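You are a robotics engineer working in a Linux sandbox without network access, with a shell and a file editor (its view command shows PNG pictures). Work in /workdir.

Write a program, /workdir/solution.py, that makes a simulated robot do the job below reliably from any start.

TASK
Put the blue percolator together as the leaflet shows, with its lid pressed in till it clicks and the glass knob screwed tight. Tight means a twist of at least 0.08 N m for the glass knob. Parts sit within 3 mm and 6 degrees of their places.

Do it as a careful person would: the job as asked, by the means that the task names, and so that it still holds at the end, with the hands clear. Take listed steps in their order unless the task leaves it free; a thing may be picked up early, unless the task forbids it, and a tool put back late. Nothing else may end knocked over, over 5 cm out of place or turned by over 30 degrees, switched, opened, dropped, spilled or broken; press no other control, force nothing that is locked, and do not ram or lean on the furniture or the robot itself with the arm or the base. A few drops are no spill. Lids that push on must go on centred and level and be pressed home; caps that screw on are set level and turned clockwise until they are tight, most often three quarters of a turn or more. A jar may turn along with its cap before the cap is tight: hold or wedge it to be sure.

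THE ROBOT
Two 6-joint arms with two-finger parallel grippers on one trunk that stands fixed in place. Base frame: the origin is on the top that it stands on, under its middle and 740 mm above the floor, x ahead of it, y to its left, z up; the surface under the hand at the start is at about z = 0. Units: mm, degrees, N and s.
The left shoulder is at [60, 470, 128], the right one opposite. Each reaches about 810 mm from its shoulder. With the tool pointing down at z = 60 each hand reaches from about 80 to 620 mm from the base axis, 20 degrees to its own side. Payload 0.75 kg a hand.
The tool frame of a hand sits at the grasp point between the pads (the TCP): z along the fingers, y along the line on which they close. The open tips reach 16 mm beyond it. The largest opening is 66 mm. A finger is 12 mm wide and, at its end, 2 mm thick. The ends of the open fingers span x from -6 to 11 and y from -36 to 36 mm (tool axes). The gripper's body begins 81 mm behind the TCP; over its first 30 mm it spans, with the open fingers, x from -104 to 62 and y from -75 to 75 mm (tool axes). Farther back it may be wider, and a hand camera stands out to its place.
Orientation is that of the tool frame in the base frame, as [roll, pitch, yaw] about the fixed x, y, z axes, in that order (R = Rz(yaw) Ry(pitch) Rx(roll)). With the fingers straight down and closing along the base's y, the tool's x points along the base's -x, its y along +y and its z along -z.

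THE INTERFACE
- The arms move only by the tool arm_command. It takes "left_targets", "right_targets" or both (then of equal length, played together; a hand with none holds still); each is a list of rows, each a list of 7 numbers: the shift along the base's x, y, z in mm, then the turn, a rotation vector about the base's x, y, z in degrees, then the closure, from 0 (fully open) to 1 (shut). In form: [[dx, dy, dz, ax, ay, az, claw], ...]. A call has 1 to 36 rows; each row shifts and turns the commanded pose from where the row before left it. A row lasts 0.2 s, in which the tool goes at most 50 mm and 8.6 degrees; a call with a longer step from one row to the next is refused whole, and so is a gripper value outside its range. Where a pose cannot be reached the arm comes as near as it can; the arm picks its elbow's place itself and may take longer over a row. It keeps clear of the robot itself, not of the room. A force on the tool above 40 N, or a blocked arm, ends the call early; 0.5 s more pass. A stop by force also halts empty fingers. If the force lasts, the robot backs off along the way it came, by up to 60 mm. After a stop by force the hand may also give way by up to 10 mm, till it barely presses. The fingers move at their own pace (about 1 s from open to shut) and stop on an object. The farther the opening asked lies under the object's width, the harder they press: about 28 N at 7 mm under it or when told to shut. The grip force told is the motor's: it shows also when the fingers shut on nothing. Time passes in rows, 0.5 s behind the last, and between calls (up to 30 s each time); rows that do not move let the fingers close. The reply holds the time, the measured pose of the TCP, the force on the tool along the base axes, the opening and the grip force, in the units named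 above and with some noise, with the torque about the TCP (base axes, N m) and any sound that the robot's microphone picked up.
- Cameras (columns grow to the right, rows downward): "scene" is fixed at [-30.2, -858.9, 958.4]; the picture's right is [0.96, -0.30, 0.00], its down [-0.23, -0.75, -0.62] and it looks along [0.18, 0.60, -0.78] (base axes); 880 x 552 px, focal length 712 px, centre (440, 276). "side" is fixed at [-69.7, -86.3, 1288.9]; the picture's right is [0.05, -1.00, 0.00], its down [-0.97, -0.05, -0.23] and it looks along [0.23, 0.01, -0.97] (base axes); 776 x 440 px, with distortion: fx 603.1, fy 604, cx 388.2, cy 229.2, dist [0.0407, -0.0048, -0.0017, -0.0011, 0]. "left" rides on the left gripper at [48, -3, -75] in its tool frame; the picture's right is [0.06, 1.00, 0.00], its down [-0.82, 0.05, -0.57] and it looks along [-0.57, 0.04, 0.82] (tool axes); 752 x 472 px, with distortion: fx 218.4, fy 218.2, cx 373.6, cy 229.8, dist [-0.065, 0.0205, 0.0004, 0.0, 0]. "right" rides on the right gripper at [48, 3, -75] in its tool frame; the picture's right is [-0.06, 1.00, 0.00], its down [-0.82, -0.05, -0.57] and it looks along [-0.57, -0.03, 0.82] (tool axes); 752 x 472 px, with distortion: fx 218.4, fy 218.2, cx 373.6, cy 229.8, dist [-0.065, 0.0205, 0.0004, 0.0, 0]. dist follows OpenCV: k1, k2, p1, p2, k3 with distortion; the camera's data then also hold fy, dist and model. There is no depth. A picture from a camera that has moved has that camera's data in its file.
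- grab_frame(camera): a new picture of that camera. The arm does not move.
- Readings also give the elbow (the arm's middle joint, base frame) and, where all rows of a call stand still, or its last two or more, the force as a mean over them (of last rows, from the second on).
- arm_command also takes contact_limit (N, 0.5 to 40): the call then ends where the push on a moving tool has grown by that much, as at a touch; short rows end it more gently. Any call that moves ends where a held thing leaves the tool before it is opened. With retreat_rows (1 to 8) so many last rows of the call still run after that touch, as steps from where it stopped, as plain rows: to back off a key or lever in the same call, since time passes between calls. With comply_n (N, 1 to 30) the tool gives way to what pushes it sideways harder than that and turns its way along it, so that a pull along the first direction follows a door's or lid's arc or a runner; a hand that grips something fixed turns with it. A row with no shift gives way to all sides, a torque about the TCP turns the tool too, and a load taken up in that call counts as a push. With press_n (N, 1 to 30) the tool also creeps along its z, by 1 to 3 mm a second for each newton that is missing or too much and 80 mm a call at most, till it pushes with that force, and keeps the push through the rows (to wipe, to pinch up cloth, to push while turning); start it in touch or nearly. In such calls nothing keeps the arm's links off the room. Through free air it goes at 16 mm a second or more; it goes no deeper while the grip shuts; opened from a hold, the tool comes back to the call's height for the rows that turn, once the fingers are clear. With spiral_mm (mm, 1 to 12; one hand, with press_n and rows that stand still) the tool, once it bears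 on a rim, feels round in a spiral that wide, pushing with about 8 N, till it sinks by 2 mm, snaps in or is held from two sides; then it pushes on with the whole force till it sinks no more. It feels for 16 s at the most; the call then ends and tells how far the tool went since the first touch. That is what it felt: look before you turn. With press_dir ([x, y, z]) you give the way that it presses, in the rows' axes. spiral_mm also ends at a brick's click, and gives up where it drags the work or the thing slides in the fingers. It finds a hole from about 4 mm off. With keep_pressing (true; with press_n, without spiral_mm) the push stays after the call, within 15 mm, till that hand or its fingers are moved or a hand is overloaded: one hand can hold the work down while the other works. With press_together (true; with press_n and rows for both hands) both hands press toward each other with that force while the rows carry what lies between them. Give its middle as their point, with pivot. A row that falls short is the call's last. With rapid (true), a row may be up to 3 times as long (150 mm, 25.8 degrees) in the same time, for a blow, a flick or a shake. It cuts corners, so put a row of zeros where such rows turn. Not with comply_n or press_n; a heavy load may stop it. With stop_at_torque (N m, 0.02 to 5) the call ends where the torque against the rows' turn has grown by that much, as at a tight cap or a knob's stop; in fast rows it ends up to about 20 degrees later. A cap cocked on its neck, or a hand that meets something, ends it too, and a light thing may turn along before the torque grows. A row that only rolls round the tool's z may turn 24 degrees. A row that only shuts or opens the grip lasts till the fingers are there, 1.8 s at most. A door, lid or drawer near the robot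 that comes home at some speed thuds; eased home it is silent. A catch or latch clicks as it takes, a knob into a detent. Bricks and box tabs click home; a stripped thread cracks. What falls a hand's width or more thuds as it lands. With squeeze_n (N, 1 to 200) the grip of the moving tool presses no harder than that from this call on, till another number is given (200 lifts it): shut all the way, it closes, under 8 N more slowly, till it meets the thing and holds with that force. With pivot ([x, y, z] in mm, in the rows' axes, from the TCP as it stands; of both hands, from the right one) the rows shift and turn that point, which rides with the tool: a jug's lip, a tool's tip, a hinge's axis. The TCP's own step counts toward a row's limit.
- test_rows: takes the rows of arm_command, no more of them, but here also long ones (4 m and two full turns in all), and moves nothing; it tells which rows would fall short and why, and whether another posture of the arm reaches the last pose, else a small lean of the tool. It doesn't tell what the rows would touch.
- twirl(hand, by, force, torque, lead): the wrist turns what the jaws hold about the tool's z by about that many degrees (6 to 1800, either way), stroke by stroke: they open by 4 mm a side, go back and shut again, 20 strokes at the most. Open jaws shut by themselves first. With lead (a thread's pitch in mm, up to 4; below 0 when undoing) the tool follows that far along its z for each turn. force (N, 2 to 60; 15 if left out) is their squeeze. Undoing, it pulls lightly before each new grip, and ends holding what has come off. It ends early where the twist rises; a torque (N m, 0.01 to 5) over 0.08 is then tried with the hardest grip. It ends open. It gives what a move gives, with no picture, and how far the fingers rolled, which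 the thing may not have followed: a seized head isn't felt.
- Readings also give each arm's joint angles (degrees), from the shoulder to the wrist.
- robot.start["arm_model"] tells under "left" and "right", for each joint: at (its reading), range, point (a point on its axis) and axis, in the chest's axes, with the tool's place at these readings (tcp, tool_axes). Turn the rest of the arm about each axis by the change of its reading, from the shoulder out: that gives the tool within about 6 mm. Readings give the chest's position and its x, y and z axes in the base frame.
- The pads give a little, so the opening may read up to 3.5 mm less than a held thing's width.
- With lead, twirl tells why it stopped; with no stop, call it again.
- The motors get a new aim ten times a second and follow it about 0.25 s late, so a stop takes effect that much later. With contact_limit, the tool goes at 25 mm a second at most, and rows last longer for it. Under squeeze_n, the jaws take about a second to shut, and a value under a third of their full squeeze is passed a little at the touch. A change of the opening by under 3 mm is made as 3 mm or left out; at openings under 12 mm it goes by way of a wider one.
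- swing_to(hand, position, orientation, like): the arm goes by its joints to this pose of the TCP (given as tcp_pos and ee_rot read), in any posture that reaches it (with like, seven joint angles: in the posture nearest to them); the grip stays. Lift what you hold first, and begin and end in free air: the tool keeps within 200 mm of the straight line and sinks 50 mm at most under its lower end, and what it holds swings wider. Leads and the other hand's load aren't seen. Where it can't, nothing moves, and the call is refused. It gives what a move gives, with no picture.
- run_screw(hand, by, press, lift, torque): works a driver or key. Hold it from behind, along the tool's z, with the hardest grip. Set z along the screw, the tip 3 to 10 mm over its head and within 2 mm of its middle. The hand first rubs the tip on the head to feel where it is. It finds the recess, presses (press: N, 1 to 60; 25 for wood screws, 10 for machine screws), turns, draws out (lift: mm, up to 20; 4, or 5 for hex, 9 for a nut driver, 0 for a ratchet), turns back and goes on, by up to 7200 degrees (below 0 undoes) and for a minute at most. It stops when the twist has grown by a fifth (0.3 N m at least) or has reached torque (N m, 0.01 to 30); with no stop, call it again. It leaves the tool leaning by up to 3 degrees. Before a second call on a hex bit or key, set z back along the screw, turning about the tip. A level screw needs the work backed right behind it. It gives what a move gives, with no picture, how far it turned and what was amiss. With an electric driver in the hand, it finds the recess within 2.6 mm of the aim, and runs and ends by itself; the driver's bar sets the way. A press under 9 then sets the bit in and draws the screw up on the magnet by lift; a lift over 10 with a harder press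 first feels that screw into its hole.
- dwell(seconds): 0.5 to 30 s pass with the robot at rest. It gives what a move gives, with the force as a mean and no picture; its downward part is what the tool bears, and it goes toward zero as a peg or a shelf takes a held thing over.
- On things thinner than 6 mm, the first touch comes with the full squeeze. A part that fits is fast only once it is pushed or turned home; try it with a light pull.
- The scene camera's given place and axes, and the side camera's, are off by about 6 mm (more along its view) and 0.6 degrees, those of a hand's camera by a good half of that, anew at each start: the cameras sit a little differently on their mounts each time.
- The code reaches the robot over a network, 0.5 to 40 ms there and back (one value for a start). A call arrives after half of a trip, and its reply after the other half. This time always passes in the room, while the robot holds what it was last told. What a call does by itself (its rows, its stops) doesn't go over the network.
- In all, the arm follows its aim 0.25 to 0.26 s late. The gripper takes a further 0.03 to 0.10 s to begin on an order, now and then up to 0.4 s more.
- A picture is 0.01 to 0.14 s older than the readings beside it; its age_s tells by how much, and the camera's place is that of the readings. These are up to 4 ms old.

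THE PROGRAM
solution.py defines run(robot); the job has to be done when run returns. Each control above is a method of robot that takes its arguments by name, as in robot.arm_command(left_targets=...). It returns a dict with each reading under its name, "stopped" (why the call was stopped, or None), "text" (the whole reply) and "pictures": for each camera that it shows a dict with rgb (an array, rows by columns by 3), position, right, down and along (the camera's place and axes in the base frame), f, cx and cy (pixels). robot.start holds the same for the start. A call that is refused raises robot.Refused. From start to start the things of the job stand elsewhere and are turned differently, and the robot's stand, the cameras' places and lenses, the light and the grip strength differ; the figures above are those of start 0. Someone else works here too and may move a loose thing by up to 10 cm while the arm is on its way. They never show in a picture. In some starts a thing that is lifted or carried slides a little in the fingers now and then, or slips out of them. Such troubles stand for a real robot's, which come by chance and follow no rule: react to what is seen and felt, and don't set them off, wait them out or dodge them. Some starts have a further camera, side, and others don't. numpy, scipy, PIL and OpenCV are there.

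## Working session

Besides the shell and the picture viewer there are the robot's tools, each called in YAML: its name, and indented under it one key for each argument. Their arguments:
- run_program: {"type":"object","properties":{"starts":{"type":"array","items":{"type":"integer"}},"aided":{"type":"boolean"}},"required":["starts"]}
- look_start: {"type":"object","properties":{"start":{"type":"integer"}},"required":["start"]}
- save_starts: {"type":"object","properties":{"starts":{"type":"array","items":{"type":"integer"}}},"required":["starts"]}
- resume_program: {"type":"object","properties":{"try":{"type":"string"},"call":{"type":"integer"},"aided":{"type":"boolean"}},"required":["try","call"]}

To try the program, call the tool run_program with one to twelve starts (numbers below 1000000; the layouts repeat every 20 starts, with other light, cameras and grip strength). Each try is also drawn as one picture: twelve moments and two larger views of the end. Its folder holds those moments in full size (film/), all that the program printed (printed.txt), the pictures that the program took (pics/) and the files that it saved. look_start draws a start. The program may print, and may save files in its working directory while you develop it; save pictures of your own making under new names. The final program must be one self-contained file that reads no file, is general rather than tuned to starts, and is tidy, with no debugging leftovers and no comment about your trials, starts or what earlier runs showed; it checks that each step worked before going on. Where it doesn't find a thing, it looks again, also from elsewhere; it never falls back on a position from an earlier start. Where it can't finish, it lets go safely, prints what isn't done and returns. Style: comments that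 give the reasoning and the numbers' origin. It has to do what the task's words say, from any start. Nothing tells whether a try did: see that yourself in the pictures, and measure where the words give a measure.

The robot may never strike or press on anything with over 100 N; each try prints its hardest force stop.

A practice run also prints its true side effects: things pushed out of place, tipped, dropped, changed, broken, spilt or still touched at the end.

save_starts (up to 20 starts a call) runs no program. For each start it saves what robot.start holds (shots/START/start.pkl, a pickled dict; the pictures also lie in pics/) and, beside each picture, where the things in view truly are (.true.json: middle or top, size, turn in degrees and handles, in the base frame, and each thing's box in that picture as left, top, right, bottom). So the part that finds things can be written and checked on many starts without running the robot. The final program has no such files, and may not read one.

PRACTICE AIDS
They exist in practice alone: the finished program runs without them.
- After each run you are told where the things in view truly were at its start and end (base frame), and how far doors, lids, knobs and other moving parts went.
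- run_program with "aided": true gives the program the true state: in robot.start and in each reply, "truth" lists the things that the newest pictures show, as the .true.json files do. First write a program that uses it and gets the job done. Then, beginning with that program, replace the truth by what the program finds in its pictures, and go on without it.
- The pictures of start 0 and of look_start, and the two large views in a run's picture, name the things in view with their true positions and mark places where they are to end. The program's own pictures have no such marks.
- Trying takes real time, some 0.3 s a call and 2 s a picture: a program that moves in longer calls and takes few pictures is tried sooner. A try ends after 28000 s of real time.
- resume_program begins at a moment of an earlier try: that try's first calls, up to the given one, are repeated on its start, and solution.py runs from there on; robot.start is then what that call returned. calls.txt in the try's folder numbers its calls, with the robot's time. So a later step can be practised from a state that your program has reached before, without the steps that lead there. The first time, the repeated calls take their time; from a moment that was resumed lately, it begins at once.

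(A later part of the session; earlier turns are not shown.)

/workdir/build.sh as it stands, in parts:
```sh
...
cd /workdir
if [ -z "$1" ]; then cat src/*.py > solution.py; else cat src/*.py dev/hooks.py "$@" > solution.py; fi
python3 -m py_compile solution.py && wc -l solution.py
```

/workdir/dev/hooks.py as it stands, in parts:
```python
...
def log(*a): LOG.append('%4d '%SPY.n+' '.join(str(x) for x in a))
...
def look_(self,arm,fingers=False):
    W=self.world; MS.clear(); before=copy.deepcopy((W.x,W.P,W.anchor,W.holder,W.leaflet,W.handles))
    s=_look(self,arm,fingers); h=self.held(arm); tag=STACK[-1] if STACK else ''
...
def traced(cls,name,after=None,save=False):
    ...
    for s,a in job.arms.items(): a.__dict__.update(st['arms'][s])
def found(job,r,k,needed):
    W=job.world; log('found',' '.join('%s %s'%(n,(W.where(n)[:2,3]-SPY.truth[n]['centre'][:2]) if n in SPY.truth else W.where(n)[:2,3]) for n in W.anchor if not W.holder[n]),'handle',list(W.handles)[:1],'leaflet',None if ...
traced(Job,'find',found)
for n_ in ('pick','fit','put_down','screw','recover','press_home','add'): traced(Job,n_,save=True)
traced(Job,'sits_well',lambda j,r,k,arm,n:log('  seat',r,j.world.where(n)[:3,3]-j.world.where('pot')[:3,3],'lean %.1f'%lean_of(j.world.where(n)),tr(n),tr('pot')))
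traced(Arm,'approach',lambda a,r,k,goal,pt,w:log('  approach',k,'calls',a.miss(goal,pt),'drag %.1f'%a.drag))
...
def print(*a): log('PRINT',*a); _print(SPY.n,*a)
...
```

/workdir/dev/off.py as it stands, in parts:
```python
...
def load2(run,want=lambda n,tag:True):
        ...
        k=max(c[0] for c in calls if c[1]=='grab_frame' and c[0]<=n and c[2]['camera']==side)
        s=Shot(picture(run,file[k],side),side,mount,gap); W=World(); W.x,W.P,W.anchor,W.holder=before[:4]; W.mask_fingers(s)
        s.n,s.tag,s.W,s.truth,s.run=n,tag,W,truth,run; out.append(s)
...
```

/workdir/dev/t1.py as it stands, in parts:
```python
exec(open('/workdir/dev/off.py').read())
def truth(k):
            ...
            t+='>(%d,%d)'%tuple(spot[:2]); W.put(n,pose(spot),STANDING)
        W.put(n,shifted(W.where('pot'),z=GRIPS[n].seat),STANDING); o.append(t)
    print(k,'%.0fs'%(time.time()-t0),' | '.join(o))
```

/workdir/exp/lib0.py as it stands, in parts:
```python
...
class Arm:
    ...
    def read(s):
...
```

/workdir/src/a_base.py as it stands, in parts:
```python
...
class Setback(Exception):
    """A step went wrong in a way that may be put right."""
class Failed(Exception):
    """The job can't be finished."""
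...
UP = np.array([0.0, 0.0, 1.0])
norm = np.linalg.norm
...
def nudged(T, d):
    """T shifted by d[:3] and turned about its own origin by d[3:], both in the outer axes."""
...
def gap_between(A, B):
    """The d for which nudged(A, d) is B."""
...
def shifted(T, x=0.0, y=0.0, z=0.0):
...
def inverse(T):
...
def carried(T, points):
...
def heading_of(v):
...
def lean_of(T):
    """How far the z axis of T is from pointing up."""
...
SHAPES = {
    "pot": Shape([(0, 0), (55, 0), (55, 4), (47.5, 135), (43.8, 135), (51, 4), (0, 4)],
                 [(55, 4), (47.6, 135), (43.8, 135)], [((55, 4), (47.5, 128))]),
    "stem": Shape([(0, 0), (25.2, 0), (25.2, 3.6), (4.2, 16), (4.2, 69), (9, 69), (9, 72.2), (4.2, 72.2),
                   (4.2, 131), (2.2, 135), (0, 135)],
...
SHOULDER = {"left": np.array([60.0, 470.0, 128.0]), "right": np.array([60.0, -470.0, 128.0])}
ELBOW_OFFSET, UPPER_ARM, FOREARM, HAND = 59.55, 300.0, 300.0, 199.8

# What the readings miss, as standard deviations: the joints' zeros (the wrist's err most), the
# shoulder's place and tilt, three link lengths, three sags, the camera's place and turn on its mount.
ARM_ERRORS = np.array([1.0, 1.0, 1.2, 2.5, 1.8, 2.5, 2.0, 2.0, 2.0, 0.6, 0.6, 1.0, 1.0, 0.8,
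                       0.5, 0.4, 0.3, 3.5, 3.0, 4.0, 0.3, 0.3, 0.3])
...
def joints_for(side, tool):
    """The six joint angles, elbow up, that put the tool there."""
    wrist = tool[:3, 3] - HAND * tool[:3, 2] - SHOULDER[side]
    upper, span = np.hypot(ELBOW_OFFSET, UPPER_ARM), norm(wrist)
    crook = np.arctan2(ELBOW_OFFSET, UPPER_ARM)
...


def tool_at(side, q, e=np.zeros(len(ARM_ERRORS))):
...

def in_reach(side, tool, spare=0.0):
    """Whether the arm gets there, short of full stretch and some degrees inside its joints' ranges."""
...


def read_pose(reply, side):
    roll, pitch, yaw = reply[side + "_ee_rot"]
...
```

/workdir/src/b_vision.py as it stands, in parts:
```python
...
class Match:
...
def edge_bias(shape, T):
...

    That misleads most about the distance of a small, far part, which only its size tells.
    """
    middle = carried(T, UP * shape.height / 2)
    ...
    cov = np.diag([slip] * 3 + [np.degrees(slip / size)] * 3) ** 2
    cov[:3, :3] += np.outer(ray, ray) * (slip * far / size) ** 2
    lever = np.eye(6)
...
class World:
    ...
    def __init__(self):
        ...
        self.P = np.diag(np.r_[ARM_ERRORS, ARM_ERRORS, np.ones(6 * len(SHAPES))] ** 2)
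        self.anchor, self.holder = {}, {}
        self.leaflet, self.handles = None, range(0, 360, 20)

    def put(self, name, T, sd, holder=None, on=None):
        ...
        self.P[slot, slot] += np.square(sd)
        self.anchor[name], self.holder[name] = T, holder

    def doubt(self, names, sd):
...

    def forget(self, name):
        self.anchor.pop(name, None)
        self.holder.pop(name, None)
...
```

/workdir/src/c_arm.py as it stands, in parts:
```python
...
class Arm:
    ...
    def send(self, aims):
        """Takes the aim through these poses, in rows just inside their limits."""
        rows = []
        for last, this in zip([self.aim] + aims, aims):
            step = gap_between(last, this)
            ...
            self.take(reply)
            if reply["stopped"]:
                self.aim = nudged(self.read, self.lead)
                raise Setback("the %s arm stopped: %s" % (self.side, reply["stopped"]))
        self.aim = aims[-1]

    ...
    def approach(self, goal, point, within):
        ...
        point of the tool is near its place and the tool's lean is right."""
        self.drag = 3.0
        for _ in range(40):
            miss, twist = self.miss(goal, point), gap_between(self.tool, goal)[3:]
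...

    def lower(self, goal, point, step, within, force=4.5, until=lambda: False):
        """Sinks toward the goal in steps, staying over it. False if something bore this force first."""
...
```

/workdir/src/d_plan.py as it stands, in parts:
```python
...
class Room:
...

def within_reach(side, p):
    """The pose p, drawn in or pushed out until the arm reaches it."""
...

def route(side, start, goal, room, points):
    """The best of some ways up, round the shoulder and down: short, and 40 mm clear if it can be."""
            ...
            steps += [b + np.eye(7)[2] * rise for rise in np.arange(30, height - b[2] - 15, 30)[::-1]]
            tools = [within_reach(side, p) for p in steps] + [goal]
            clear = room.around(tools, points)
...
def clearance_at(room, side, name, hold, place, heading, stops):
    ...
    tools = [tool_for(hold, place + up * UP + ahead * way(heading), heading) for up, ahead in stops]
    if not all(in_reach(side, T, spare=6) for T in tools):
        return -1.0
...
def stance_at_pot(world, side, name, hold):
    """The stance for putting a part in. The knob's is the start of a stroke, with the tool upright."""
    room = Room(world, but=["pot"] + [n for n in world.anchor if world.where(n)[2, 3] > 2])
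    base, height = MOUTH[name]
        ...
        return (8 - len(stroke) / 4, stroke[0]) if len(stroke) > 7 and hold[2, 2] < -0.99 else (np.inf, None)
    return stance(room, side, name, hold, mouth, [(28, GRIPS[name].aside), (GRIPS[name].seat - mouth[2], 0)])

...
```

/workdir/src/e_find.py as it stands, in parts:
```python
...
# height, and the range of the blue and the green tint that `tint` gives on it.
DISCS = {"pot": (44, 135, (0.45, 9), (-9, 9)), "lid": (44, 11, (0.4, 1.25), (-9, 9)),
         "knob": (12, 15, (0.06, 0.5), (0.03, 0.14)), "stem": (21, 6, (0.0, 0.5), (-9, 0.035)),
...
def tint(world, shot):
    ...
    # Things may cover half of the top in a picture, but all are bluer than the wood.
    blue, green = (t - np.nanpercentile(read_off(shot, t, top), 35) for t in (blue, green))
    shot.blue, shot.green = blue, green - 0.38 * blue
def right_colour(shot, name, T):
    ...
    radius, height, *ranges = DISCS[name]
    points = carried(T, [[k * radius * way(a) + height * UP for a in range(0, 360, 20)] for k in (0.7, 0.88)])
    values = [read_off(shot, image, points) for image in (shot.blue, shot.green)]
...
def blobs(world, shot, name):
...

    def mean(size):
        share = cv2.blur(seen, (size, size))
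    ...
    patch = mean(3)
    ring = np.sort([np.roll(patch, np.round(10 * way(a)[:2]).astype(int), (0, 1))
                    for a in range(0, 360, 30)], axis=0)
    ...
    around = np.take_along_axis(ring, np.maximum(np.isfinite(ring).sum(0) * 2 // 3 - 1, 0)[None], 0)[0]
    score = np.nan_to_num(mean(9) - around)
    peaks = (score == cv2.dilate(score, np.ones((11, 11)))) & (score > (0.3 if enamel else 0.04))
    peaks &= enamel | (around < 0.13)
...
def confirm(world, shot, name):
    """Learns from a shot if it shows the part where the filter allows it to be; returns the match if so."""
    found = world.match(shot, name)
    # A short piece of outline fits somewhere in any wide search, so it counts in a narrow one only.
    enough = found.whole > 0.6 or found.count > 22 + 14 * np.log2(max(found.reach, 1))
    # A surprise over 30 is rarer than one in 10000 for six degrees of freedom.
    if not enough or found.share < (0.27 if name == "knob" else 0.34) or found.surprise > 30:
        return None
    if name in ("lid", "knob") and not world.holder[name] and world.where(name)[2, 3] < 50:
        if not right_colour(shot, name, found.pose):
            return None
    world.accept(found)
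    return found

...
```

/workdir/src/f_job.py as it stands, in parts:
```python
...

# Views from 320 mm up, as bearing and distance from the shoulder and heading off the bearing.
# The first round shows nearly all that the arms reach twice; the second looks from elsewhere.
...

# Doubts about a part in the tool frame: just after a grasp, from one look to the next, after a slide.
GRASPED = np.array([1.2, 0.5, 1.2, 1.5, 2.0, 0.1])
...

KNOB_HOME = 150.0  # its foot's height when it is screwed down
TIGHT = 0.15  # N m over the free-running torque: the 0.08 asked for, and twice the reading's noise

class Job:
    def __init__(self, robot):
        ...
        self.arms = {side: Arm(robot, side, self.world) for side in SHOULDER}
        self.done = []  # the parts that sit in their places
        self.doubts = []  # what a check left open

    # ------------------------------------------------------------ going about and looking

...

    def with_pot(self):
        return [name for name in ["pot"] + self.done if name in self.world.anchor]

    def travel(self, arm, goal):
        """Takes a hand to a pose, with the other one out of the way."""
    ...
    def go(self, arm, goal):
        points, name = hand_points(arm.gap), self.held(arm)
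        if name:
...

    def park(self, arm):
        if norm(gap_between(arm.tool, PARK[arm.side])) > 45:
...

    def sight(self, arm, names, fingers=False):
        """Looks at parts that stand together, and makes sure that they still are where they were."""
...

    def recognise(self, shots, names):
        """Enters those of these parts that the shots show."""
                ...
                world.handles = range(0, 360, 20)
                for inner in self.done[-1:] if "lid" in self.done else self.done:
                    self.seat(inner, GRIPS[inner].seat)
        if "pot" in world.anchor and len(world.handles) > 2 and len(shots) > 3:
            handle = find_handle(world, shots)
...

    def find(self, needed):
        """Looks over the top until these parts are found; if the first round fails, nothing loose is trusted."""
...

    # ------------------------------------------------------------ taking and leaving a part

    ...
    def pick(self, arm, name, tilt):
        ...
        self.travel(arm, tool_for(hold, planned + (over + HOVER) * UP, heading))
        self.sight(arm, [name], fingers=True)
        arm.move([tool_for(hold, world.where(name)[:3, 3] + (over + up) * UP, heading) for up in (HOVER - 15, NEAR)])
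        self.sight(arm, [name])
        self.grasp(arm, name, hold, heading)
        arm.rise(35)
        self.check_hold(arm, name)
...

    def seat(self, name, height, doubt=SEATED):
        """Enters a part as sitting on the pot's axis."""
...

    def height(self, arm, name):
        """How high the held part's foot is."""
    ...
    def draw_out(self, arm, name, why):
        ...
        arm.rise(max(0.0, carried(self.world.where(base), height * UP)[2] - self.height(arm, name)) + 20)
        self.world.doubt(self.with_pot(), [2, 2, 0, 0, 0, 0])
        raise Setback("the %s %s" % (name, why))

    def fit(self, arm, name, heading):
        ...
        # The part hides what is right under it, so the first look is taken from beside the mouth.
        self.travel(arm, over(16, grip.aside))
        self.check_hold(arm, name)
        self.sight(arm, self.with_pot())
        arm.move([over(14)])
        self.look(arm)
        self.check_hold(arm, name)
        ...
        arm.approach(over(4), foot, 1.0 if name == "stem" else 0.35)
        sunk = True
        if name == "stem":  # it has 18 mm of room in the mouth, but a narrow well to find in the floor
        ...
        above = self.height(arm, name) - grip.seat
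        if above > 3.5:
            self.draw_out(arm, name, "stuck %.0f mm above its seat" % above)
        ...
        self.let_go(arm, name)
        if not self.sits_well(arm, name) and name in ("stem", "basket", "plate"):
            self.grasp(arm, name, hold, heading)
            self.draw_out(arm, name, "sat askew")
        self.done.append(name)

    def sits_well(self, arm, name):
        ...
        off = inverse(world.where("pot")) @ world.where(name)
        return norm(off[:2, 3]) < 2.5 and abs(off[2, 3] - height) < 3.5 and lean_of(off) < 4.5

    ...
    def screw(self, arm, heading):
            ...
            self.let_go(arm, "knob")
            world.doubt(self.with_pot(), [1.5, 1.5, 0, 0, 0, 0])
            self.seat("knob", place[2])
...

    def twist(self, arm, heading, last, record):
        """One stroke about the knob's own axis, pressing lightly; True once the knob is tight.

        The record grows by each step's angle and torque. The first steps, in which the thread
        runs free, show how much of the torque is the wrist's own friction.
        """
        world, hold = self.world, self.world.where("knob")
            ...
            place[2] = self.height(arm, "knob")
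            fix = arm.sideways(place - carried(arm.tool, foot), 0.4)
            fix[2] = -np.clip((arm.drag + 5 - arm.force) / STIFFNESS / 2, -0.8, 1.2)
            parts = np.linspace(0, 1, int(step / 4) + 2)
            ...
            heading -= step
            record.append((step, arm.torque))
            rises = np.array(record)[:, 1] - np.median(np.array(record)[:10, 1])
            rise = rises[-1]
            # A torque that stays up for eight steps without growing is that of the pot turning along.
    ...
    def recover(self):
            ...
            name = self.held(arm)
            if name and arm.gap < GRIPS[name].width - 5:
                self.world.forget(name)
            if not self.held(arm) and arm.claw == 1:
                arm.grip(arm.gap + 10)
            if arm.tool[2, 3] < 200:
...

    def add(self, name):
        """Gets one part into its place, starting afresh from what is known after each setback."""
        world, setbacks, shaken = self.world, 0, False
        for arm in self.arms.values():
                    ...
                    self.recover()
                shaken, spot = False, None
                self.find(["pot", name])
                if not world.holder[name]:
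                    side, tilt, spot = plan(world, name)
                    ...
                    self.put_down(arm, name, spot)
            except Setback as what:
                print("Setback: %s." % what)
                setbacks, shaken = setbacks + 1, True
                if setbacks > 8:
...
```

View /workdir/tmp/a.png

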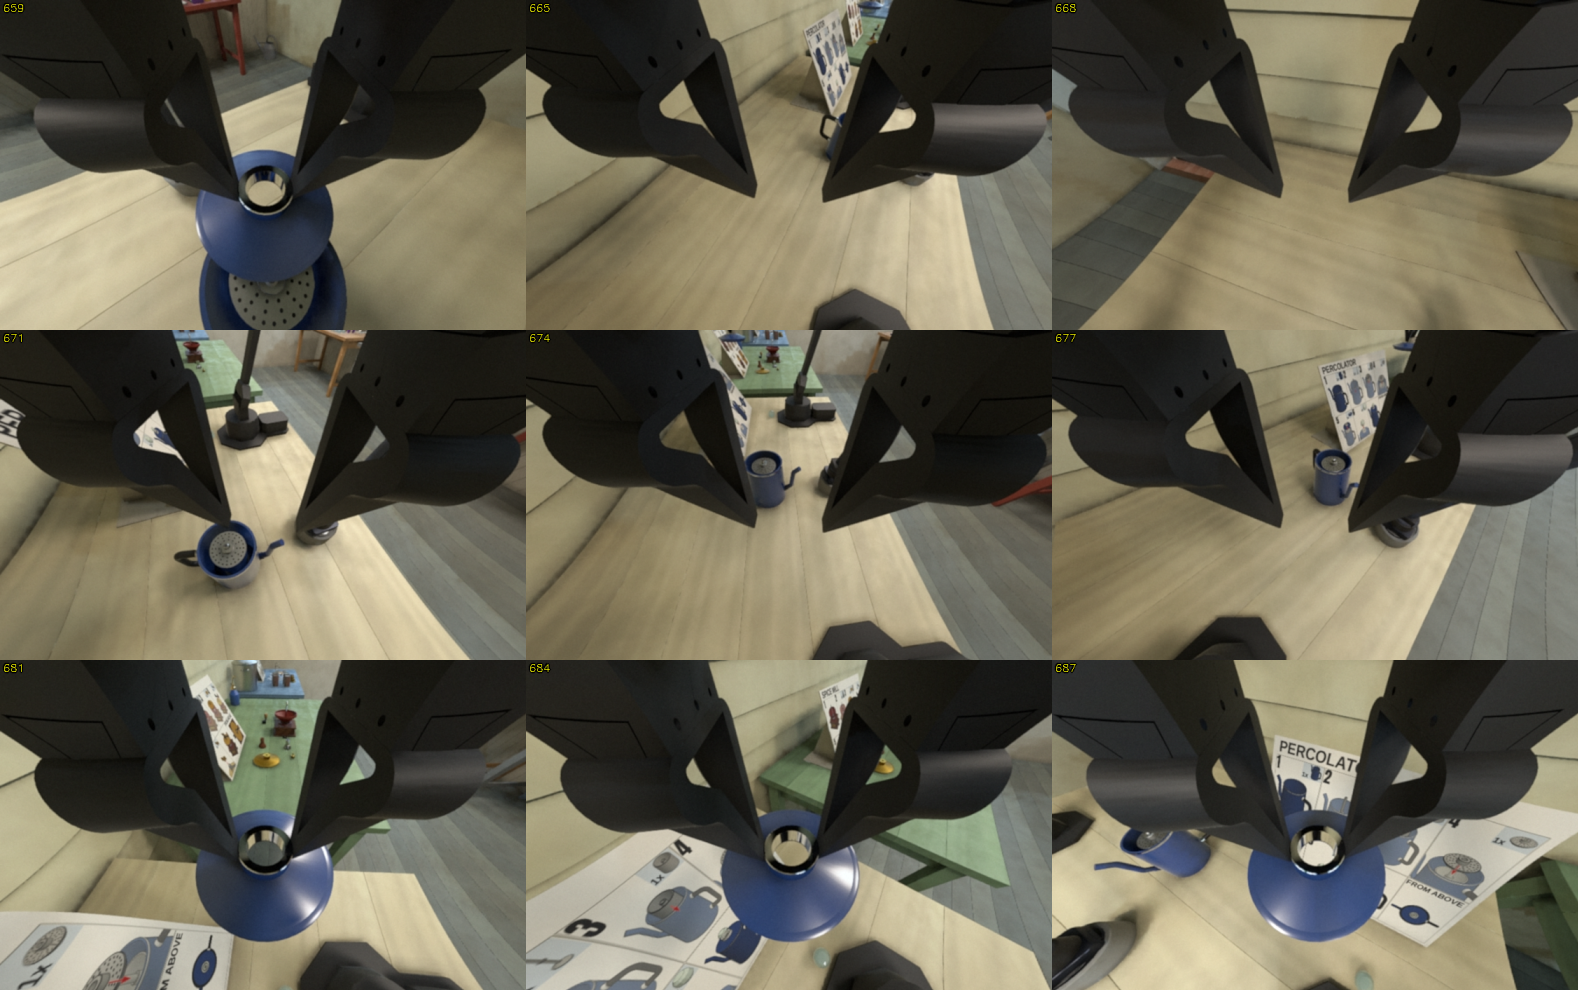

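```bash
cd /workdir && cat > tmp/ed.py <<'EOF'
def sub(path,*pairs):
    s=open(path).read()
    for a,b in zip(pairs[::2],pairs[1::2]):
        if isinstance(a,tuple):
            i=s.index(a[0]); j=s.index(a[1],i) if a[1] else len(s); s=s[:i]+b+s[j:]
        else:
            assert s.count(a)==1,(s.count(a),a); s=s.replace(a,b)
    open(path,'w').write(s)
EOF
python3 - <<'EOF'
exec(open('tmp/ed.py').read())
sub('src/a_base.py',('def in_reach','def read_pose'),'''def stretch_of(side, tool):
    """From the shoulder to the wrist."""
    return tool[:3, 3] - HAND * tool[:3, 2] - SHOULDER[side]


def in_reach(side, tool):
    """Whether the arm gets there, with enough to spare for its errors."""
    q = joints_for(side, tool)
    return norm(stretch_of(side, tool)) < FULL_STRETCH - 14 and all((LOWEST + 5 < q) & (q < HIGHEST - 5))


def reachable(side, tool, spare):
    """The pose itself, or else one near it that is so many degrees and millimetres inside the limits."""
    out = stretch_of(side, tool)
    tool = shifted(tool, *out * min(0.0, (FULL_STRETCH - spare) / norm(out) - 1))
    q = joints_for(side, tool)
    inside = np.clip(q, LOWEST + spare, HIGHEST - spare)
    return tool if (inside == q).all() else tool_at(side, inside)


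''',
'''    wrist = tool[:3, 3] - HAND * tool[:3, 2] - SHOULDER[side]
    upper,''','''    wrist = stretch_of(side, tool)
    upper,''',
'''ELBOW_OFFSET, UPPER_ARM, FOREARM, HAND = 59.55, 300.0, 300.0, 199.8
''','''ELBOW_OFFSET, UPPER_ARM, FOREARM, HAND = 59.55, 300.0, 300.0, 199.8
FULL_STRETCH = 604.0
# The joints' ranges; the wrist's are narrowed, so that it never flips over.
LOWEST, HIGHEST = np.array([-170, -100, 2, -85, 10, -166]), np.array([170, 70, 176, 85, 126, 166])
''')
sub('src/c_arm.py',
'''        rows = []
        for last''','''        rows, aims = [], [reachable(self.side, aim, 1.2) for aim in aims]
        for last''',
'''            if reply["stopped"]:
                self.aim = nudged(self.read, self.lead)
                raise Setback("the %s arm stopped: %s" % (self.side, reply["stopped"]))
''','''            if reply["stopped"] or "out of reach" in reply["text"]:
                self.aim = self.read  # the robot then counts on from where it got to
                raise Setback("the %s arm stopped: %s" % (self.side, reply["stopped"] or "out of reach"))
''',
('''        self.drag = 3.0
        for _ in range(40):''','''    def lower('''),'''        self.drag, tries = 3.0, 0
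        # The joints stick and then jump by up to a millimetre, so trying for long gains nothing.
        while tries < 10:
            miss, twist = self.miss(goal, point), gap_between(self.tool, goal)[3:]
            shift = self.sideways(miss, within) + UP * max(0.8 * miss[2], -4) * (not -1.5 < miss[2] < 2.5)
            twist *= 0.8 * (abs(twist) > [0.9, 0.9, 3])
            if not shift.any() and not twist.any():
                return
            self.push_aim(shift, twist, point)
            self.drag = max(self.drag, self.force)
            tries += 0.3 if norm(miss) > 4 else 1
        if norm(self.miss(goal, point)[:2]) > within + 2 or abs(self.miss(goal, point)[2]) > 5:
            raise Setback("the %s hand doesn't get to its place" % self.side)

''')
sub('src/d_plan.py',('def within_reach','def route'),'',
'[within_reach(side, p) for p in steps]','[reachable(side, from_polar(side, p), 5) for p in steps]',
'in_reach(side, T, spare=6)','in_reach(side, T)',
'[(28, GRIPS[name].aside),','[(35, GRIPS[name].aside),')
sub('src/b_vision.py',
'''    That misleads most about the distance of a small, far part, which only its size tells.
''','''    That misleads most about the distance of a small, far part, which only its size tells; as that
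    error is alike from look to look, it counts double.
''','(slip * far / size) ** 2','(2 * slip * far / size) ** 2',
'''    def forget(self, name):
''','''    def together(self, name):
        """The parts that move along with this one: the pot and what sits in it are one lot."""
        lot = [n for n in self.anchor if not self.holder[n] and (n == "pot" or self.where(n)[2, 3] > 2)]
        return lot if name in lot else [name]

    def forget(self, name):
''')
sub('src/e_find.py',
'''(t - np.nanpercentile(read_off(shot, t, top), 35) for''','''(t - np.nanpercentile(np.append(read_off(shot, t, top), t.mean()), 35) for''',
'''"pot": (44, 135, (0.45, 9)''','''"pot": (44, 135, (0.4, 9)''',
'''for a in range(0, 360, 20)] for k in (0.7, 0.88)])''','''for a in range(0, 360, 20)] for k in (0.76, 0.92)])''',
('''    def mean(size):''','''    ring = np.sort'''),'''    def mean(outer, inner=-1.0):
        r = np.hypot(*np.mgrid[-7:8, -7:8])
        kernel = ((r > inner) & (r < outer)).astype(np.float32)
        share, total = (cv2.filter2D(image, -1, kernel / kernel.sum()) for image in (seen, values))
        return np.where(share > 0.6, total / np.maximum(share, 0.1), np.nan)
    patch = mean(1.5)
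''',
'''    score = np.nan_to_num(mean(9) - around)
''','''    score = np.nan_to_num(mean(5.1) - around)
    if name == "pot":  # with the basket in it, it is a blue ring round a grey middle
        score = np.fmax(score, mean(6.4, 4.3) - mean(3.5))
''',
('''    found = world.match(shot, name)
    # A short piece''','''    if name in ("lid", "knob") and'''),'''    found = world.match(shot, name)
    # Clutter reaches a share of about 0.3, and more the shorter the piece of outline is.
    if found.count < 22 or found.share < 0.3 + (0.03 if found.whole > 0.6 else 10 / found.count):
        return None
    # For six degrees of freedom, a surprise over 17 is rarer than 1 in 100: the part may have shifted.
    if found.surprise > 17 and not world.holder[name] and found.share > 0.5:
        world.doubt(world.together(name), [8, 8, 0, 0, 0, 0])
        found = world.match(shot, name, found.pose)
    if found.surprise > 30:
        return None
''')
sub('src/f_job.py',
'''        self.doubts = []  # what a check left open
''','''        self.doubts = []  # what a check left open
        self.lost_at = {}  # where parts were before they went missing
''',
('''    def with_pot''','''    def travel'''),'''    def body(self, arm):
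        """Points on a hand and on what it holds, tool frame."""
        name = self.held(arm)
        return np.vstack([hand_points(arm.gap)] + ([part_points(name, self.world.where(name))] if name else []))

''',
('''        points, name = hand_points(arm.gap), self.held(arm)''','''    def park'''),'''        arm.follow(route(arm.side, arm.tool, goal, Room(self.world), self.body(arm)))

''',
('''    def sight(''','''    def recognise'''),'''    def sight(self, arm, name, fingers=False):
        """Looks at a part, and makes sure that it still is where it was."""
        world, shot = self.world, self.look(arm, fingers)
        lot = world.together(name)
        if shot.seen & set(lot):
            return
        world.doubt(lot, [6, 6, 0, 0, 0, 0])
        world.doubt([arm.side], ARM_ERRORS / 5)
        if [part for part in lot if confirm(world, shot, part)]:
            return
        self.lost_at[name] = world.where(name)[:3, 3]
        for part in lot:
            world.forget(part)
        self.recognise([shot], [name])
        raise Setback("the %s isn't where it was" % name)

''',
('''    def find(self''','''    # ------------------------------------------------------------ taking'''),'''    def view_from(self, side, tool):
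        """A list with the shot from this pose; it is empty if what the hand holds is in the way of going there."""
        arm = self.arms[side]
        if Room(self.world).around([tool], self.body(arm))[0] < 25:
            return []
        self.travel(arm, tool)
        return [self.look(arm, fingers=True)]

    def survey(self, views):
        """Looks over the whole top, and enters all that stands on it."""
        world = self.world
        shots = [shot for view in views for shot in self.view_from(*view)]
        loose = [name for name in DISCS if name not in self.done and not world.holder.get(name)]
        for name in set(loose[1:]) - set().union(*(shot.seen for shot in shots)):
            if views is FIRST_VIEWS:
                world.forget(name)
        self.recognise(shots, [name for name in loose if name in ("pot", "lid")])
        if world.leaflet is None:
            world.leaflet = find_leaflet(world, shots)
        self.recognise(shots, loose)

    def seek(self, name, place):
        """Looks for a part from the views that best show where it last was, a free hand's first."""
        def unfitness(view):
            side, tool = view
            return norm(carried(tool, [-90, 0, 0])[:2] - place[:2]) + 120 * bool(self.held(self.arms[side]))
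        shots = []
        for view in sorted(FIRST_VIEWS + MORE_VIEWS, key=unfitness)[:5]:
            if name not in self.world.anchor:
                shots += self.view_from(*view)
                self.recognise(shots[-2:], [name])

    def find(self, name):
        """Makes sure that a part's place is known."""
        if name in self.lost_at:
            self.seek(name, self.lost_at.pop(name))
        for views in (FIRST_VIEWS, MORE_VIEWS, FIRST_VIEWS):
            if name not in self.world.anchor:
                self.survey(views)
        if name not in self.world.anchor:
            raise Failed("can't find the " + name)

''',
('''# Views from 320''','''# Doubts about'''),'''def high_views(**stops):
    """Poses 320 mm up, from their bearing and distance from the shoulder and their heading off the bearing."""
    return [(side, from_polar(side, np.r_[bearing, distance, 320, off, 0, 0, 0]))
            for side in stops for bearing, distance, off in stops[side]]


# The first views show nearly all that the arms reach twice; the others look from elsewhere.
FIRST_VIEWS = high_views(
    left=[(-30, 230, -40), (-30, 370, 40), (-75, 420, -40), (-60, 230, -40), (-90, 230, 40)],
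    right=[(-45, 230, -40), (-15, 230, -40), (30, 230, 0), (30, 230, 40), (45, 370, 40), (90, 230, 40)])
MORE_VIEWS = high_views(
    left=[(-15, 370, -40), (-45, 400, 0), (-75, 230, -40), (-105, 330, 0)],
    right=[(-60, 300, -40), (15, 230, -40), (15, 360, 0), (45, 230, 40), (90, 380, 0)])

''',
'self.sight(arm, [name], fingers=True)','self.sight(arm, name, fingers=True)',
'''        self.sight(arm, [name])
        self.grasp''','''        self.sight(arm, name)
        self.grasp''',
'''        self.sight(arm, [name])

''','''        self.sight(arm, name)

''',
'''        self.world.doubt(self.with_pot(), [2, 2, 0, 0, 0, 0])
        raise''','''        self.world.doubt(self.world.together("pot"), [2, 2, 0, 0, 0, 0])
        raise''',
('''        self.travel(arm, over(16''','''        sunk = True'''),'''        self.travel(arm, over(26, grip.aside))
        self.check_hold(arm, name)
        self.sight(arm, "pot")
        arm.move([over(26), over(20)])
        arm.approach(over(10), world.where(name)[:3, 3], 1.5)
        self.look(arm)
        self.check_hold(arm, name)
        foot = world.where(name)[:3, 3]
        arm.approach(over(4), foot, 1.0 if name == "stem" else 0.5)
''',
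'''        if above > 3.5:''','''        if above > (7 if name == "stem" else 3.5):  # pictures tell the thin stem's height poorly''',
('''        if not self.sits_well(arm, name) and''','''        self.done.append(name)'''),'''        if not self.sits_well(arm, name):
            if name not in ("lid", "knob"):
                self.grasp(arm, name, hold, heading)
                self.draw_out(arm, name, "sat askew")
            self.doubts.append("the %s doesn't look right in its seat" % name)
''',
'''            world.doubt(self.with_pot(), [2, 2, 0, 0, 0, 0])
        if name == "lid":''','''            world.doubt(world.together("pot"), [2, 2, 0, 0, 0, 0])
        if name == "lid":''',
'''norm(off[:2, 3]) < 2.5 and abs(off[2, 3] - height) < 3.5 and lean_of(off) < 4.5''','''norm(off[:2, 3]) < 2.5 and lean_of(off) < 4.5''',
'''world.doubt(self.with_pot(), [1.5, 1.5, 0, 0, 0, 0])''','''world.doubt(world.together("pot"), [1.5, 1.5, 0, 0, 0, 0])''',
'''            self.sight(arm, self.with_pot())
            self.grasp(arm, "knob", hold, heading)
''','''            self.sight(arm, "pot")
            self.grasp(arm, "knob", hold, heading)
            arm.lower(shifted(arm.tool, z=-10), TIP, 2, 1.0, force=PRESS)
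''',
'''carried(arm.tool, foot), 0.4)
            fix[2] = -np.clip((arm.drag + 5 - arm.force) / STIFFNESS / 2, -0.8, 1.2)''','''carried(arm.tool, foot), 0.9)
            fix[2] = -np.clip((arm.drag + PRESS - arm.force) / STIFFNESS / 2, -0.8, 1.5) - PITCH * step / 360''',
'''KNOB_HOME = 150.0  # its foot's height when it is screwed down
''','''KNOB_HOME, PITCH = 150.0, 4.0  # its foot's height when it is screwed down, and its travel in a turn
PRESS = 6.0  # N on the knob: it keeps the pot from turning along, and is half of what slides the fingers
''',
'''                self.find(["pot", name])
''','''                self.find("pot")
                self.find(name)
''',
'''                self.world.forget(name)
            if not self.held(arm) and''','''                self.world.forget(name)
                self.lost_at[name] = arm.tool[:3, 3]
            if not self.held(arm) and''')
sub('src/d_plan.py','''but=["pot"] + [n for n in world.anchor if world.where(n)[2, 3] > 2])''','''but=world.together("pot"))''')
EOF
./build.sh exp/none.py; python3 dev/t11.py 016_start1 659 712; python3 dev/t1.py 1 2 7 10 17 19
```

```text
1643 solution.py
659 right cam [-12.  -3. 258.] blue [0.34 0.73 0.82 0.62] 55 blobs [array([-31.,   0.])] []
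665 left cam [ 22. 380. 394.] blue [0.   0.   0.51 0.17] 7 blobs [] []
668 left cam [115. 254. 393.] blue [0. 0. 0. 0.] 0 blobs [] []
671 left cam [-31.  86. 384.] blue [0.16 0.6  0.95 0.59] 66 blobs [array([-7.,  0.])] [(array([-5.,  0.]), 0.8, 0.91)]
674 left cam [-40. 302. 395.] blue [0.18 0.57 0.54 0.55] 64 blobs [array([-5.,  6.]), array([-5., 94.])] [(array([-5.,  1.]), 0.58, 0.78)]
677 left cam [-193.  258.  394.] blue [0.19 0.62 0.55 0.43] 72 blobs [array([-61.,  68.]), array([-17.,  10.])] [(array([-7., -0.]), 0.53, 1.0)]
681 right cam [   5. -603.  395.] blue [0. 0. 0. 0.] 0 blobs [array([  18., -641.]), array([  18., -810.]), array([ -63., -678.])] []
684 right cam [  39. -506.  395.] blue [0. 0. 0. 0.] 0 blobs [array([  30., -589.]), array([  88., -516.]), array([  44., -464.])] []
687 right cam [  -1. -393.  391.] blue [0.   0.2  0.4  0.69] 16 blobs [array([  55., -271.]), array([  62., -411.]), array([ -11., -103.]), array([ 216., -205.]), array([ 158., -257.])] []
690 right cam [  21. -416.  393.] blue [0. 0. 0. 0.] 0 blobs [array([  15., -378.]), array([  81., -400.])] []
693 right cam [  96. -275.  391.] blue [0. 0. 0. 0.] 0 blobs [array([101., -79.]), array([ 101., -233.]), array([ 175., -240.])] []
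696 right cam [-129. -292.  396.] blue [0.18 0.75 0.48 0.19] 56 blobs [array([-193., -289.]), array([-53., -76.]), array([-112., -208.]), array([-17., -10.])] [(array([-8., -0.]), 0.65, 0.7)]
700 left cam [171. 395. 394.] blue [0. 0. 0. 0.] 0 blobs [array([ 53., 123.])] []
703 left cam [ 91. 200. 390.] blue [0.21 0.55 0.7  0.54] 72 blobs [array([-5.,  1.])] [(array([-6., -0.]), 0.7, 1.0)]
706 left cam [-83. 273. 394.] blue [0. 0. 0. 0.] 0 blobs [] []
709 left cam [-235.  179.  397.] blue [0.12 0.6  0.71 0.44] 72 blobs [array([-14.,   5.]), array([-73.,  49.])] [(array([-6.,  0.]), 0.62, 1.0)]
1 0s stem: l+12 h0 c0>c0 | basket: l+6 h0 c0>c0 | plate: l+0 h0 c0>c2 | lid: r+0 h-45 c4>c8 | knob: r+0 h0 c18>c6
2 16s stem: l+0 h0 c0>c0 | basket: l+0 h0 c0>c0 | plate: l+0 h0 c0>c0 | lid: r-18 h0 c0>c11 | knob: r+18 h0 c0>(80,150) l+0 h-15 c2>c0
7 4s stem: l+0 h0 c0>(140,30) r+0 h0 c0>c0 | basket: l-12 h0 c0>c11 | plate: l-9 h0 c0>c11 | lid: r+0 h-30 c2>c0 | knob: r+0 h0 c0>c0
10 0s stem: r+12 h-15 c1>c0 | basket: l-12 h0 c0>c11 | plate: l-9 h0 c0>c11 | lid: r+0 h0 c0>c0 | knob: r+0 h0 c0>c0
17 0s stem: l+24 h0 c0>c0 | basket: l+0 h0 c0>c9 | plate: l+0 h0 c0>c8 | lid: r+0 h-30 c3>c5 | knob: r+0 h0 c0>c0
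19 3s stem: l+0 h0 c0>(110,-30) r+0 h0 c0>c0 | basket: r+12 h15 c1>c0 | plate: l-9 h0 c0>c11 | lid: r+0 h0 c0>c0 | knob: r+0 h0 c11>c0
```

```bash
cd /workdir && python3 - <<'EOF'
exec(open('tmp/ed.py').read())
sub('src/b_vision.py',
'''        self.anchor, self.holder = {}, {}
''','''        self.anchor, self.holder, self.on = {}, {}, {}
''',
'''        self.anchor[name], self.holder[name] = T, holder
''','''        self.anchor[name], self.holder[name], self.on[name] = T, holder, on
''',
('''        lot = [n for n in self.anchor if not self.holder[n] and''','''        return lot if'''),'''        lot = [n for n in self.anchor if "pot" in (n, self.on[n])]
''')
sub('src/e_find.py','''not world.holder[name] and world.where(name)[2, 3] < 50:''','''not world.holder[name] and not world.on[name]:''')
sub('src/f_job.py',
'''        self.done = []  # the parts that sit in their places
''','''        self.placed = {}  # the parts that are in or on the pot, with their heights
        self.done = []  # those of them that need nothing more
        self.turns = []  # the angle and the torque of each step by which the knob was turned
''',
'''                for inner in self.done[-1:] if "lid" in self.done else self.done:
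                    self.seat(inner, GRIPS[inner].seat)
''','''                for inner in self.placed:
                    if inner in ("lid", "knob") or "lid" not in self.placed:
                        self.seat(inner)
''',
'''if name not in self.done and not world.holder.get(name)]''','''if name not in self.placed and not world.holder.get(name)]''',
('''    def seat(''','''    def height'''),'''    def seat(self, name, doubt=SEATED):
        """Enters a placed part as sitting on the pot's axis."""
        self.world.put(name, pose([*self.world.where("pot")[:2, 3], self.placed[name]]), doubt, on="pot")

''',
('''        if name == "lid":
            self.press_home''','''    def twist('''),'''        if name == "lid":
            self.press_home(arm, seated(-20), foot)
        self.placed[name] = grip.seat
        if name != "knob":
            self.leave(arm, name, heading)

    def leave(self, arm, name, heading):
        """Lets go of a seated part, and looks whether it is within 3 mm and 6 degrees, less a margin."""
        world, hold = self.world, self.world.where(name)
        self.let_go(arm, name)
        if name in ("lid", "knob"):  # pressing and turning shift the light pot a little
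            world.doubt(world.together("pot"), [2, 2, 0, 0, 0, 0])
        if name == "lid":
            for hidden in ("stem", "basket", "plate"):
                world.forget(hidden)
        self.seat(name, 2.5 * SEATED)
        self.look(arm)
        off = inverse(world.where("pot")) @ world.where(name)
        if norm(off[:2, 3]) > 2.5 or lean_of(off) > 4.5:
            if name not in ("lid", "knob"):
                self.grasp(arm, name, hold, heading)
                del self.placed[name]
                self.draw_out(arm, name, "sat askew")
            self.doubts.append("the %s doesn't look right in its seat" % name)
        self.done.append(name)

    def press_home(self, arm, goal, foot):
        """Pushes the lid until it clicks; a push fit takes up to 25 N."""
        for _ in range(3):
            arm.lower(goal, foot, 1.5, 0.7, force=31, until=lambda: arm.clicked)
            if arm.clicked:
                return
            arm.ease()
        self.doubts.append("the lid's click wasn't heard")

    def screw(self):
        """One stroke on the knob, which sits on its thread: from a fresh grip as far round as the wrist goes."""
        world, hold = self.world, hold_for("knob", 0)
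        if sum(step for step, _ in self.turns) > 1100:  # three times what the thread takes
            raise Failed("the knob doesn't get tight")
        if not world.holder["knob"]:
            stances = {side: stance_at_pot(world, side, "knob", hold) for side in self.arms}
            side = min(stances, key=lambda s: stances[s][0])
            arm, heading = self.arms[side], stances[side][1]
            if heading is None:
                raise Failed("no arm can turn the knob")
            over = SHAPES["knob"].height - GRIPS["knob"].tip + NEAR
            arm.grip(GRIPS["knob"].opening)
            self.travel(arm, tool_for(hold, world.where("knob")[:3, 3] + (over + 5) * UP, heading))
            self.sight(arm, "pot")
            self.grasp(arm, "knob", hold, heading)
            arm.lower(shifted(arm.tool, z=-10), TIP, 2, 1.0, force=PRESS)
        arm = self.arms[world.holder["knob"]]
        room, place = Room(world, but=SHAPES), (arm.tool @ world.where("knob"))[:3, 3]
        heading = last = heading_of(arm.tool[:3, 1]) - 90
        while clearance_at(room, arm.side, "knob", hold, place, last - 10, KNOB_STOPS) > 8:
            last -= 10
        tight = self.twist(arm, heading, last)
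        self.placed["knob"] = self.height(arm, "knob")
        if tight:
            return self.leave(arm, "knob", last)
        self.let_go(arm, "knob")
        world.doubt(world.together("pot"), [1.5, 1.5, 0, 0, 0, 0])
        self.seat("knob")

''',
'def twist(self, arm, heading, last, record):','def twist(self, arm, heading, last):',
'''        The record grows by each step's angle and torque. The first steps, in which the thread
        runs free, show how much of the torque is the wrist's own friction.
''','''        The first steps, in which the thread runs free, show how much of the torque is the wrist's friction.
''',
'''            record.append((step, arm.torque))
            rises = np.array(record)[:, 1] - np.median(np.array(record)[:10, 1])
''','''            self.turns.append((step, arm.torque))
            torques = np.array(self.turns)[:, 1]
            rises = torques - np.median(torques[:10])
''',
'''KNOB_HOME, PITCH = 150.0, 4.0  # its foot's height when it is screwed down, and its travel in a turn
''','''PITCH = 4.0  # the knob's travel in a turn
''',
'''            if name and arm.gap < GRIPS[name].width - 5:
''','''            if name in self.placed:
                self.let_go(arm, name)
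                self.seat(name)
            elif name and arm.gap < GRIPS[name].width - 5:
''',
('''                shaken, spot = False, None''','''            except Setback as what:
                print("Setback: %s." % what)
                setbacks,'''),'''                shaken = False
                self.advance(name)
''',
'''    def add(self, name):''','''    def advance(self, name):
        """Takes a part one leg further: to a spot on the top, into its seat, or one stroke down its thread."""
        world, spot = self.world, None
        self.find("pot")
        if name in self.placed:
            return self.screw() if name == "knob" else self.done.append(name)
        self.find(name)
        if not world.holder[name]:
            side, tilt, spot = plan(world, name)
            self.pick(self.arms[side], name, tilt)
        arm = self.arms[world.holder[name]]
        heading = stance_at_pot(world, arm.side, name, world.where(name))[1]
        if spot is None and heading is not None:
            self.fit(arm, name, heading)
        else:
            self.put_down(arm, name, spot)

    def add(self, name):''',
'''        world, setbacks, shaken = self.world, 0, False''','''        setbacks, shaken = 0, False''')
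sub('dev/hooks.py',"traced(Job,'sits_well',lambda j,r,k,arm,n:log('  seat',r,","traced(Job,'leave',lambda j,r,k,arm,n,h:log('  seat',",
"def found(job,r,k,needed):","def found(job,r,k,name):",
"(W.x,W.P,W.anchor,W.holder,W.leaflet,W.handles)","(W.x,W.P,W.anchor,W.holder,W.leaflet,W.handles,W.on)",
"('pick','fit','put_down','screw','recover','press_home','add')","('pick','fit','put_down','screw','recover','press_home','add','seek')")
sub('dev/off.py',"W.x,W.P,W.anchor,W.holder=before[:4];","W.x,W.P,W.anchor,W.holder,W.leaflet=before[:5]; W.on=before[6] if len(before)>6 else {n:'pot' if not W.holder[n] and W.where(n)[2,3]>2 else None for n in W.anchor};")
sub('dev/t1.py',"z=GRIPS[n].seat),STANDING)","z=GRIPS[n].seat),STANDING,on='pot')")
EOF
./build.sh exp/none.py; sed -n '/def recover/,$p' src/f_job.py
```

```text
1665 solution.py
    def recover(self):
        """After a setback: gives up what has left the fingers, and draws the hands up."""
        for arm in self.arms.values():
            name = self.held(arm)
            if name in self.placed:
                self.let_go(arm, name)
                self.seat(name)
            elif name and arm.gap < GRIPS[name].width - 5:
                self.world.forget(name)
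                self.lost_at[name] = arm.tool[:3, 3]
            if not self.held(arm) and arm.claw == 1:
                arm.grip(arm.gap + 10)
            if arm.tool[2, 3] < 200:
                arm.rise(min(70.0, 210 - arm.tool[2, 3]))

    def advance(self, name):
        """Takes a part one leg further: to a spot on the top, into its seat, or one stroke down its thread."""
        world, spot = self.world, None
        self.find("pot")
        if name in self.placed:
            return self.screw() if name == "knob" else self.done.append(name)
        self.find(name)
        if not world.holder[name]:
            side, tilt, spot = plan(world, name)
            self.pick(self.arms[side], name, tilt)
        arm = self.arms[world.holder[name]]
        heading = stance_at_pot(world, arm.side, name, world.where(name))[1]
        if spot is None and heading is not None:
            self.fit(arm, name, heading)
        else:
            self.put_down(arm, name, spot)

    def add(self, name):
        """Gets one part into its place, starting afresh from what is known after each setback."""
        setbacks, shaken = 0, False
        for arm in self.arms.values():
            arm.clicked = False
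        while name not in self.done:
            try:
                if shaken:
                    self.recover()
                shaken = False
                self.advance(name)
            except Setback as what:
                print("Setback: %s." % what)
                setbacks, shaken = setbacks + 1, True
                if setbacks > 8:
                    raise Failed("too many setbacks with the " + name) from what

    def finish(self, arm):
        """Puts down what the hand still holds, and takes it out of the way."""
        for _ in range(3):
            try:
                if name := self.held(arm):
                    self.recover()
                    if self.held(arm):
                        self.put_down(arm, name, None)
                return self.park(arm)
            except (Setback, Failed) as what:
                print("Setback: %s." % what)


def run(robot):
    job = Job(robot)
    try:
        for name in GRIPS:
            job.add(name)
    except (Failed, robot.Refused) as why:
        print("Stopped: %s." % why)
    for arm in job.arms.values():
        job.finish(arm)
    left = ["the %s isn't in place" % name for name in GRIPS if name not in job.done] + job.doubts
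    print("Not done: %s." % "; ".join(left) if left else "The percolator is put together.")
```

run_program:
  starts: [1,2,3,6,12,17]
  aided: true

```text
start 1: the program ran to its end; ended at 462 s after 470 calls; force stops 0; side effects: none; picture: runs/017_start1/film.png
truly, at the start (base frame, mm): percolator pot middle [218.0, 18.0, 68.0], turned -13.0 degrees; pump stem middle [310.0, 141.0, 68.0], turned 179.0 degrees; percolator basket middle [-4.0, 146.0, 23.0], turned 174.0 degrees; spreader plate middle [431.0, 187.0, 9.0], turned 47.0 degrees; percolator lid middle [47.0, -140.0, 14.0], turned -171.0 degrees; glass knob middle [191.0, -487.0, 15.0], turned 156.0 degrees; leaflet middle [398.0, -383.0, 133.0], turned -91.0 degrees
truly, at the end (base frame, mm): percolator pot middle [217.0, 18.0, 68.0], turned -19.0 degrees; pump stem middle [216.0, 18.0, 72.0], turned 154.0 degrees; percolator basket middle [215.0, 18.0, 98.0], turned -158.0 degrees; spreader plate middle [216.0, 18.0, 125.0], turned 22.0 degrees; percolator lid middle [216.0, 18.0, 143.0], turned 115.0 degrees; glass knob middle [216.0, 18.0, 165.0], turned 21.0 degrees; leaflet middle [398.0, -383.0, 133.0], turned -91.0 degrees
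179 Setback: the plate isn't where it was.
470 The percolator is put together.
calls 470 t 461.6 real 939

start 2: the program ran to its end; ended at 495 s after 486 calls; force stops 0; side effects: none; picture: runs/017_start2/film.png
truly, at the start (base frame, mm): percolator pot middle [243.0, 73.0, 68.0], turned -130.0 degrees; pump stem middle [323.0, 421.0, 68.0], turned -153.0 degrees; percolator basket middle [135.0, 313.0, 23.0], turned -32.0 degrees; spreader plate middle [335.0, 255.0, 9.0], turned -148.0 degrees; percolator lid middle [218.0, -280.0, 14.0], turned -125.0 degrees; glass knob middle [321.0, -417.0, 15.0], turned 124.0 degrees; leaflet middle [490.0, -453.0, 133.0], turned -93.0 degrees
truly, at the end (base frame, mm): percolator pot middle [246.0, 71.0, 68.0], turned -133.0 degrees; pump stem middle [247.0, 72.0, 72.0], turned 153.0 degrees; percolator basket middle [248.0, 71.0, 98.0], turned -35.0 degrees; spreader plate middle [248.0, 71.0, 125.0], turned -178.0 degrees; percolator lid middle [247.0, 72.0, 143.0], turned 137.0 degrees; glass knob middle [247.0, 72.0, 169.0], turned -12.0 degrees; leaflet middle [490.0, -453.0, 133.0], turned -93.0 degrees
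314 Setback: the right arm stopped: stopped in row 3 (right hand): the held thing left the tool; the commanded pose is now the measured one.
486 The percolator is put together.
calls 486 t 495.4 real 964

start 3: the program ran to its end; ended at 448 s after 440 calls; force stops 0; side effects: none; picture: runs/017_start3/film.png
truly, at the start (base frame, mm): percolator pot middle [257.0, 195.0, 68.0], turned 82.0 degrees; pump stem middle [147.0, -22.0, 68.0], turned -53.0 degrees; percolator basket middle [33.0, 180.0, 23.0], turned 169.0 degrees; spreader plate middle [-84.0, 251.0, 9.0], turned -83.0 degrees; percolator lid middle [217.0, -137.0, 14.0], turned 98.0 degrees; glass knob middle [86.0, -115.0, 15.0], turned 124.0 degrees; leaflet middle [469.0, -252.0, 133.0], turned -80.0 degrees
truly, at the end (base frame, mm): percolator pot middle [255.0, 193.0, 68.0], turned 82.0 degrees; pump stem middle [256.0, 191.0, 72.0], turned -31.0 degrees; percolator basket middle [256.0, 191.0, 98.0], turned -151.0 degrees; spreader plate middle [256.0, 191.0, 125.0], turned 5.0 degrees; percolator lid middle [255.0, 192.0, 143.0], turned 111.0 degrees; glass knob middle [255.0, 192.0, 165.0], turned -44.0 degrees; leaflet middle [469.0, -252.0, 133.0], turned -80.0 degrees
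170 Setback: the plate isn't where it was.
440 The percolator is put together.
calls 440 t 447.8 real 862

start 6: the program ran to its end; ended at 578 s after 558 calls; force stops 0; side effects: none; picture: runs/017_start6/film.png
truly, at the start (base frame, mm): percolator pot middle [281.0, -113.0, 68.0], turned -101.0 degrees; pump stem middle [144.0, 78.0, 68.0], turned 38.0 degrees; percolator basket middle [325.0, 86.0, 23.0], turned -67.0 degrees; spreader plate middle [88.0, 252.0, 9.0], turned -134.0 degrees; percolator lid middle [284.0, -434.0, 14.0], turned 124.0 degrees; glass knob middle [261.0, -276.0, 15.0], turned 177.0 degrees; leaflet middle [505.0, -477.0, 133.0], turned -105.0 degrees
truly, at the end (base frame, mm): percolator pot middle [288.0, -116.0, 68.0], turned -109.0 degrees; pump stem middle [289.0, -114.0, 72.0], turned 7.0 degrees; percolator basket middle [289.0, -114.0, 98.0], turned -150.0 degrees; spreader plate middle [289.0, -114.0, 125.0], turned -175.0 degrees; percolator lid middle [288.0, -115.0, 143.0], turned 164.0 degrees; glass knob middle [288.0, -115.0, 165.0], turned 96.0 degrees; leaflet middle [505.0, -477.0, 133.0], turned -105.0 degrees
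558 The percolator is put together.
calls 558 t 577.7 real 1105

start 12: the program ran to its end; ended at 488 s after 486 calls; force stops 0; side effects: none; picture: runs/017_start12/film.png
truly, at the start (base frame, mm): percolator pot middle [152.0, -122.0, 68.0], turned 162.0 degrees; pump stem middle [172.0, 37.0, 68.0], turned -93.0 degrees; percolator basket middle [196.0, 120.0, 23.0], turned 157.0 degrees; spreader plate middle [100.0, 246.0, 9.0], turned -42.0 degrees; percolator lid middle [82.0, -295.0, 14.0], turned -105.0 degrees; glass knob middle [336.0, -350.0, 15.0], turned 41.0 degrees; leaflet middle [471.0, -459.0, 133.0], turned -94.0 degrees
truly, at the end (base frame, mm): percolator pot middle [155.0, -125.0, 68.0], turned 154.0 degrees; pump stem middle [157.0, -125.0, 72.0], turned -102.0 degrees; percolator basket middle [157.0, -125.0, 98.0], turned 175.0 degrees; spreader plate middle [157.0, -124.0, 125.0], turned -10.0 degrees; percolator lid middle [156.0, -125.0, 143.0], turned -106.0 degrees; glass knob middle [156.0, -125.0, 165.0], turned 171.0 degrees; leaflet middle [471.0, -459.0, 133.0], turned -94.0 degrees
486 The percolator is put together.
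calls 486 t 488.1 real 937

start 17: the program ran to its end; ended at 424 s after 412 calls; force stops 0; side effects: none; picture: runs/017_start17/film.png
truly, at the start (base frame, mm): percolator pot middle [241.0, -15.0, 68.0], turned -73.0 degrees; pump stem middle [418.0, 225.0, 68.0], turned -64.0 degrees; percolator basket middle [289.0, 308.0, 23.0], turned 160.0 degrees; spreader plate middle [312.0, 197.0, 9.0], turned -142.0 degrees; percolator lid middle [270.0, -218.0, 14.0], turned -100.0 degrees; glass knob middle [267.0, -498.0, 15.0], turned 139.0 degrees; leaflet middle [604.0, -270.0, 133.0], turned -105.0 degrees
truly, at the end (base frame, mm): percolator pot middle [238.0, -18.0, 68.0], turned -81.0 degrees; pump stem middle [238.0, -17.0, 72.0], turned -106.0 degrees; percolator basket middle [238.0, -17.0, 98.0], turned 12.0 degrees; spreader plate middle [238.0, -17.0, 125.0], turned 91.0 degrees; percolator lid middle [238.0, -16.0, 143.0], turned -136.0 degrees; glass knob middle [238.0, -16.0, 165.0], turned 5.0 degrees; leaflet middle [604.0, -270.0, 133.0], turned -105.0 degrees
135 Setback: the left arm stopped: out of reach.
179 Setback: the plate isn't where it was.
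412 The percolator is put together.
calls 412 t 423.9 real 844
```

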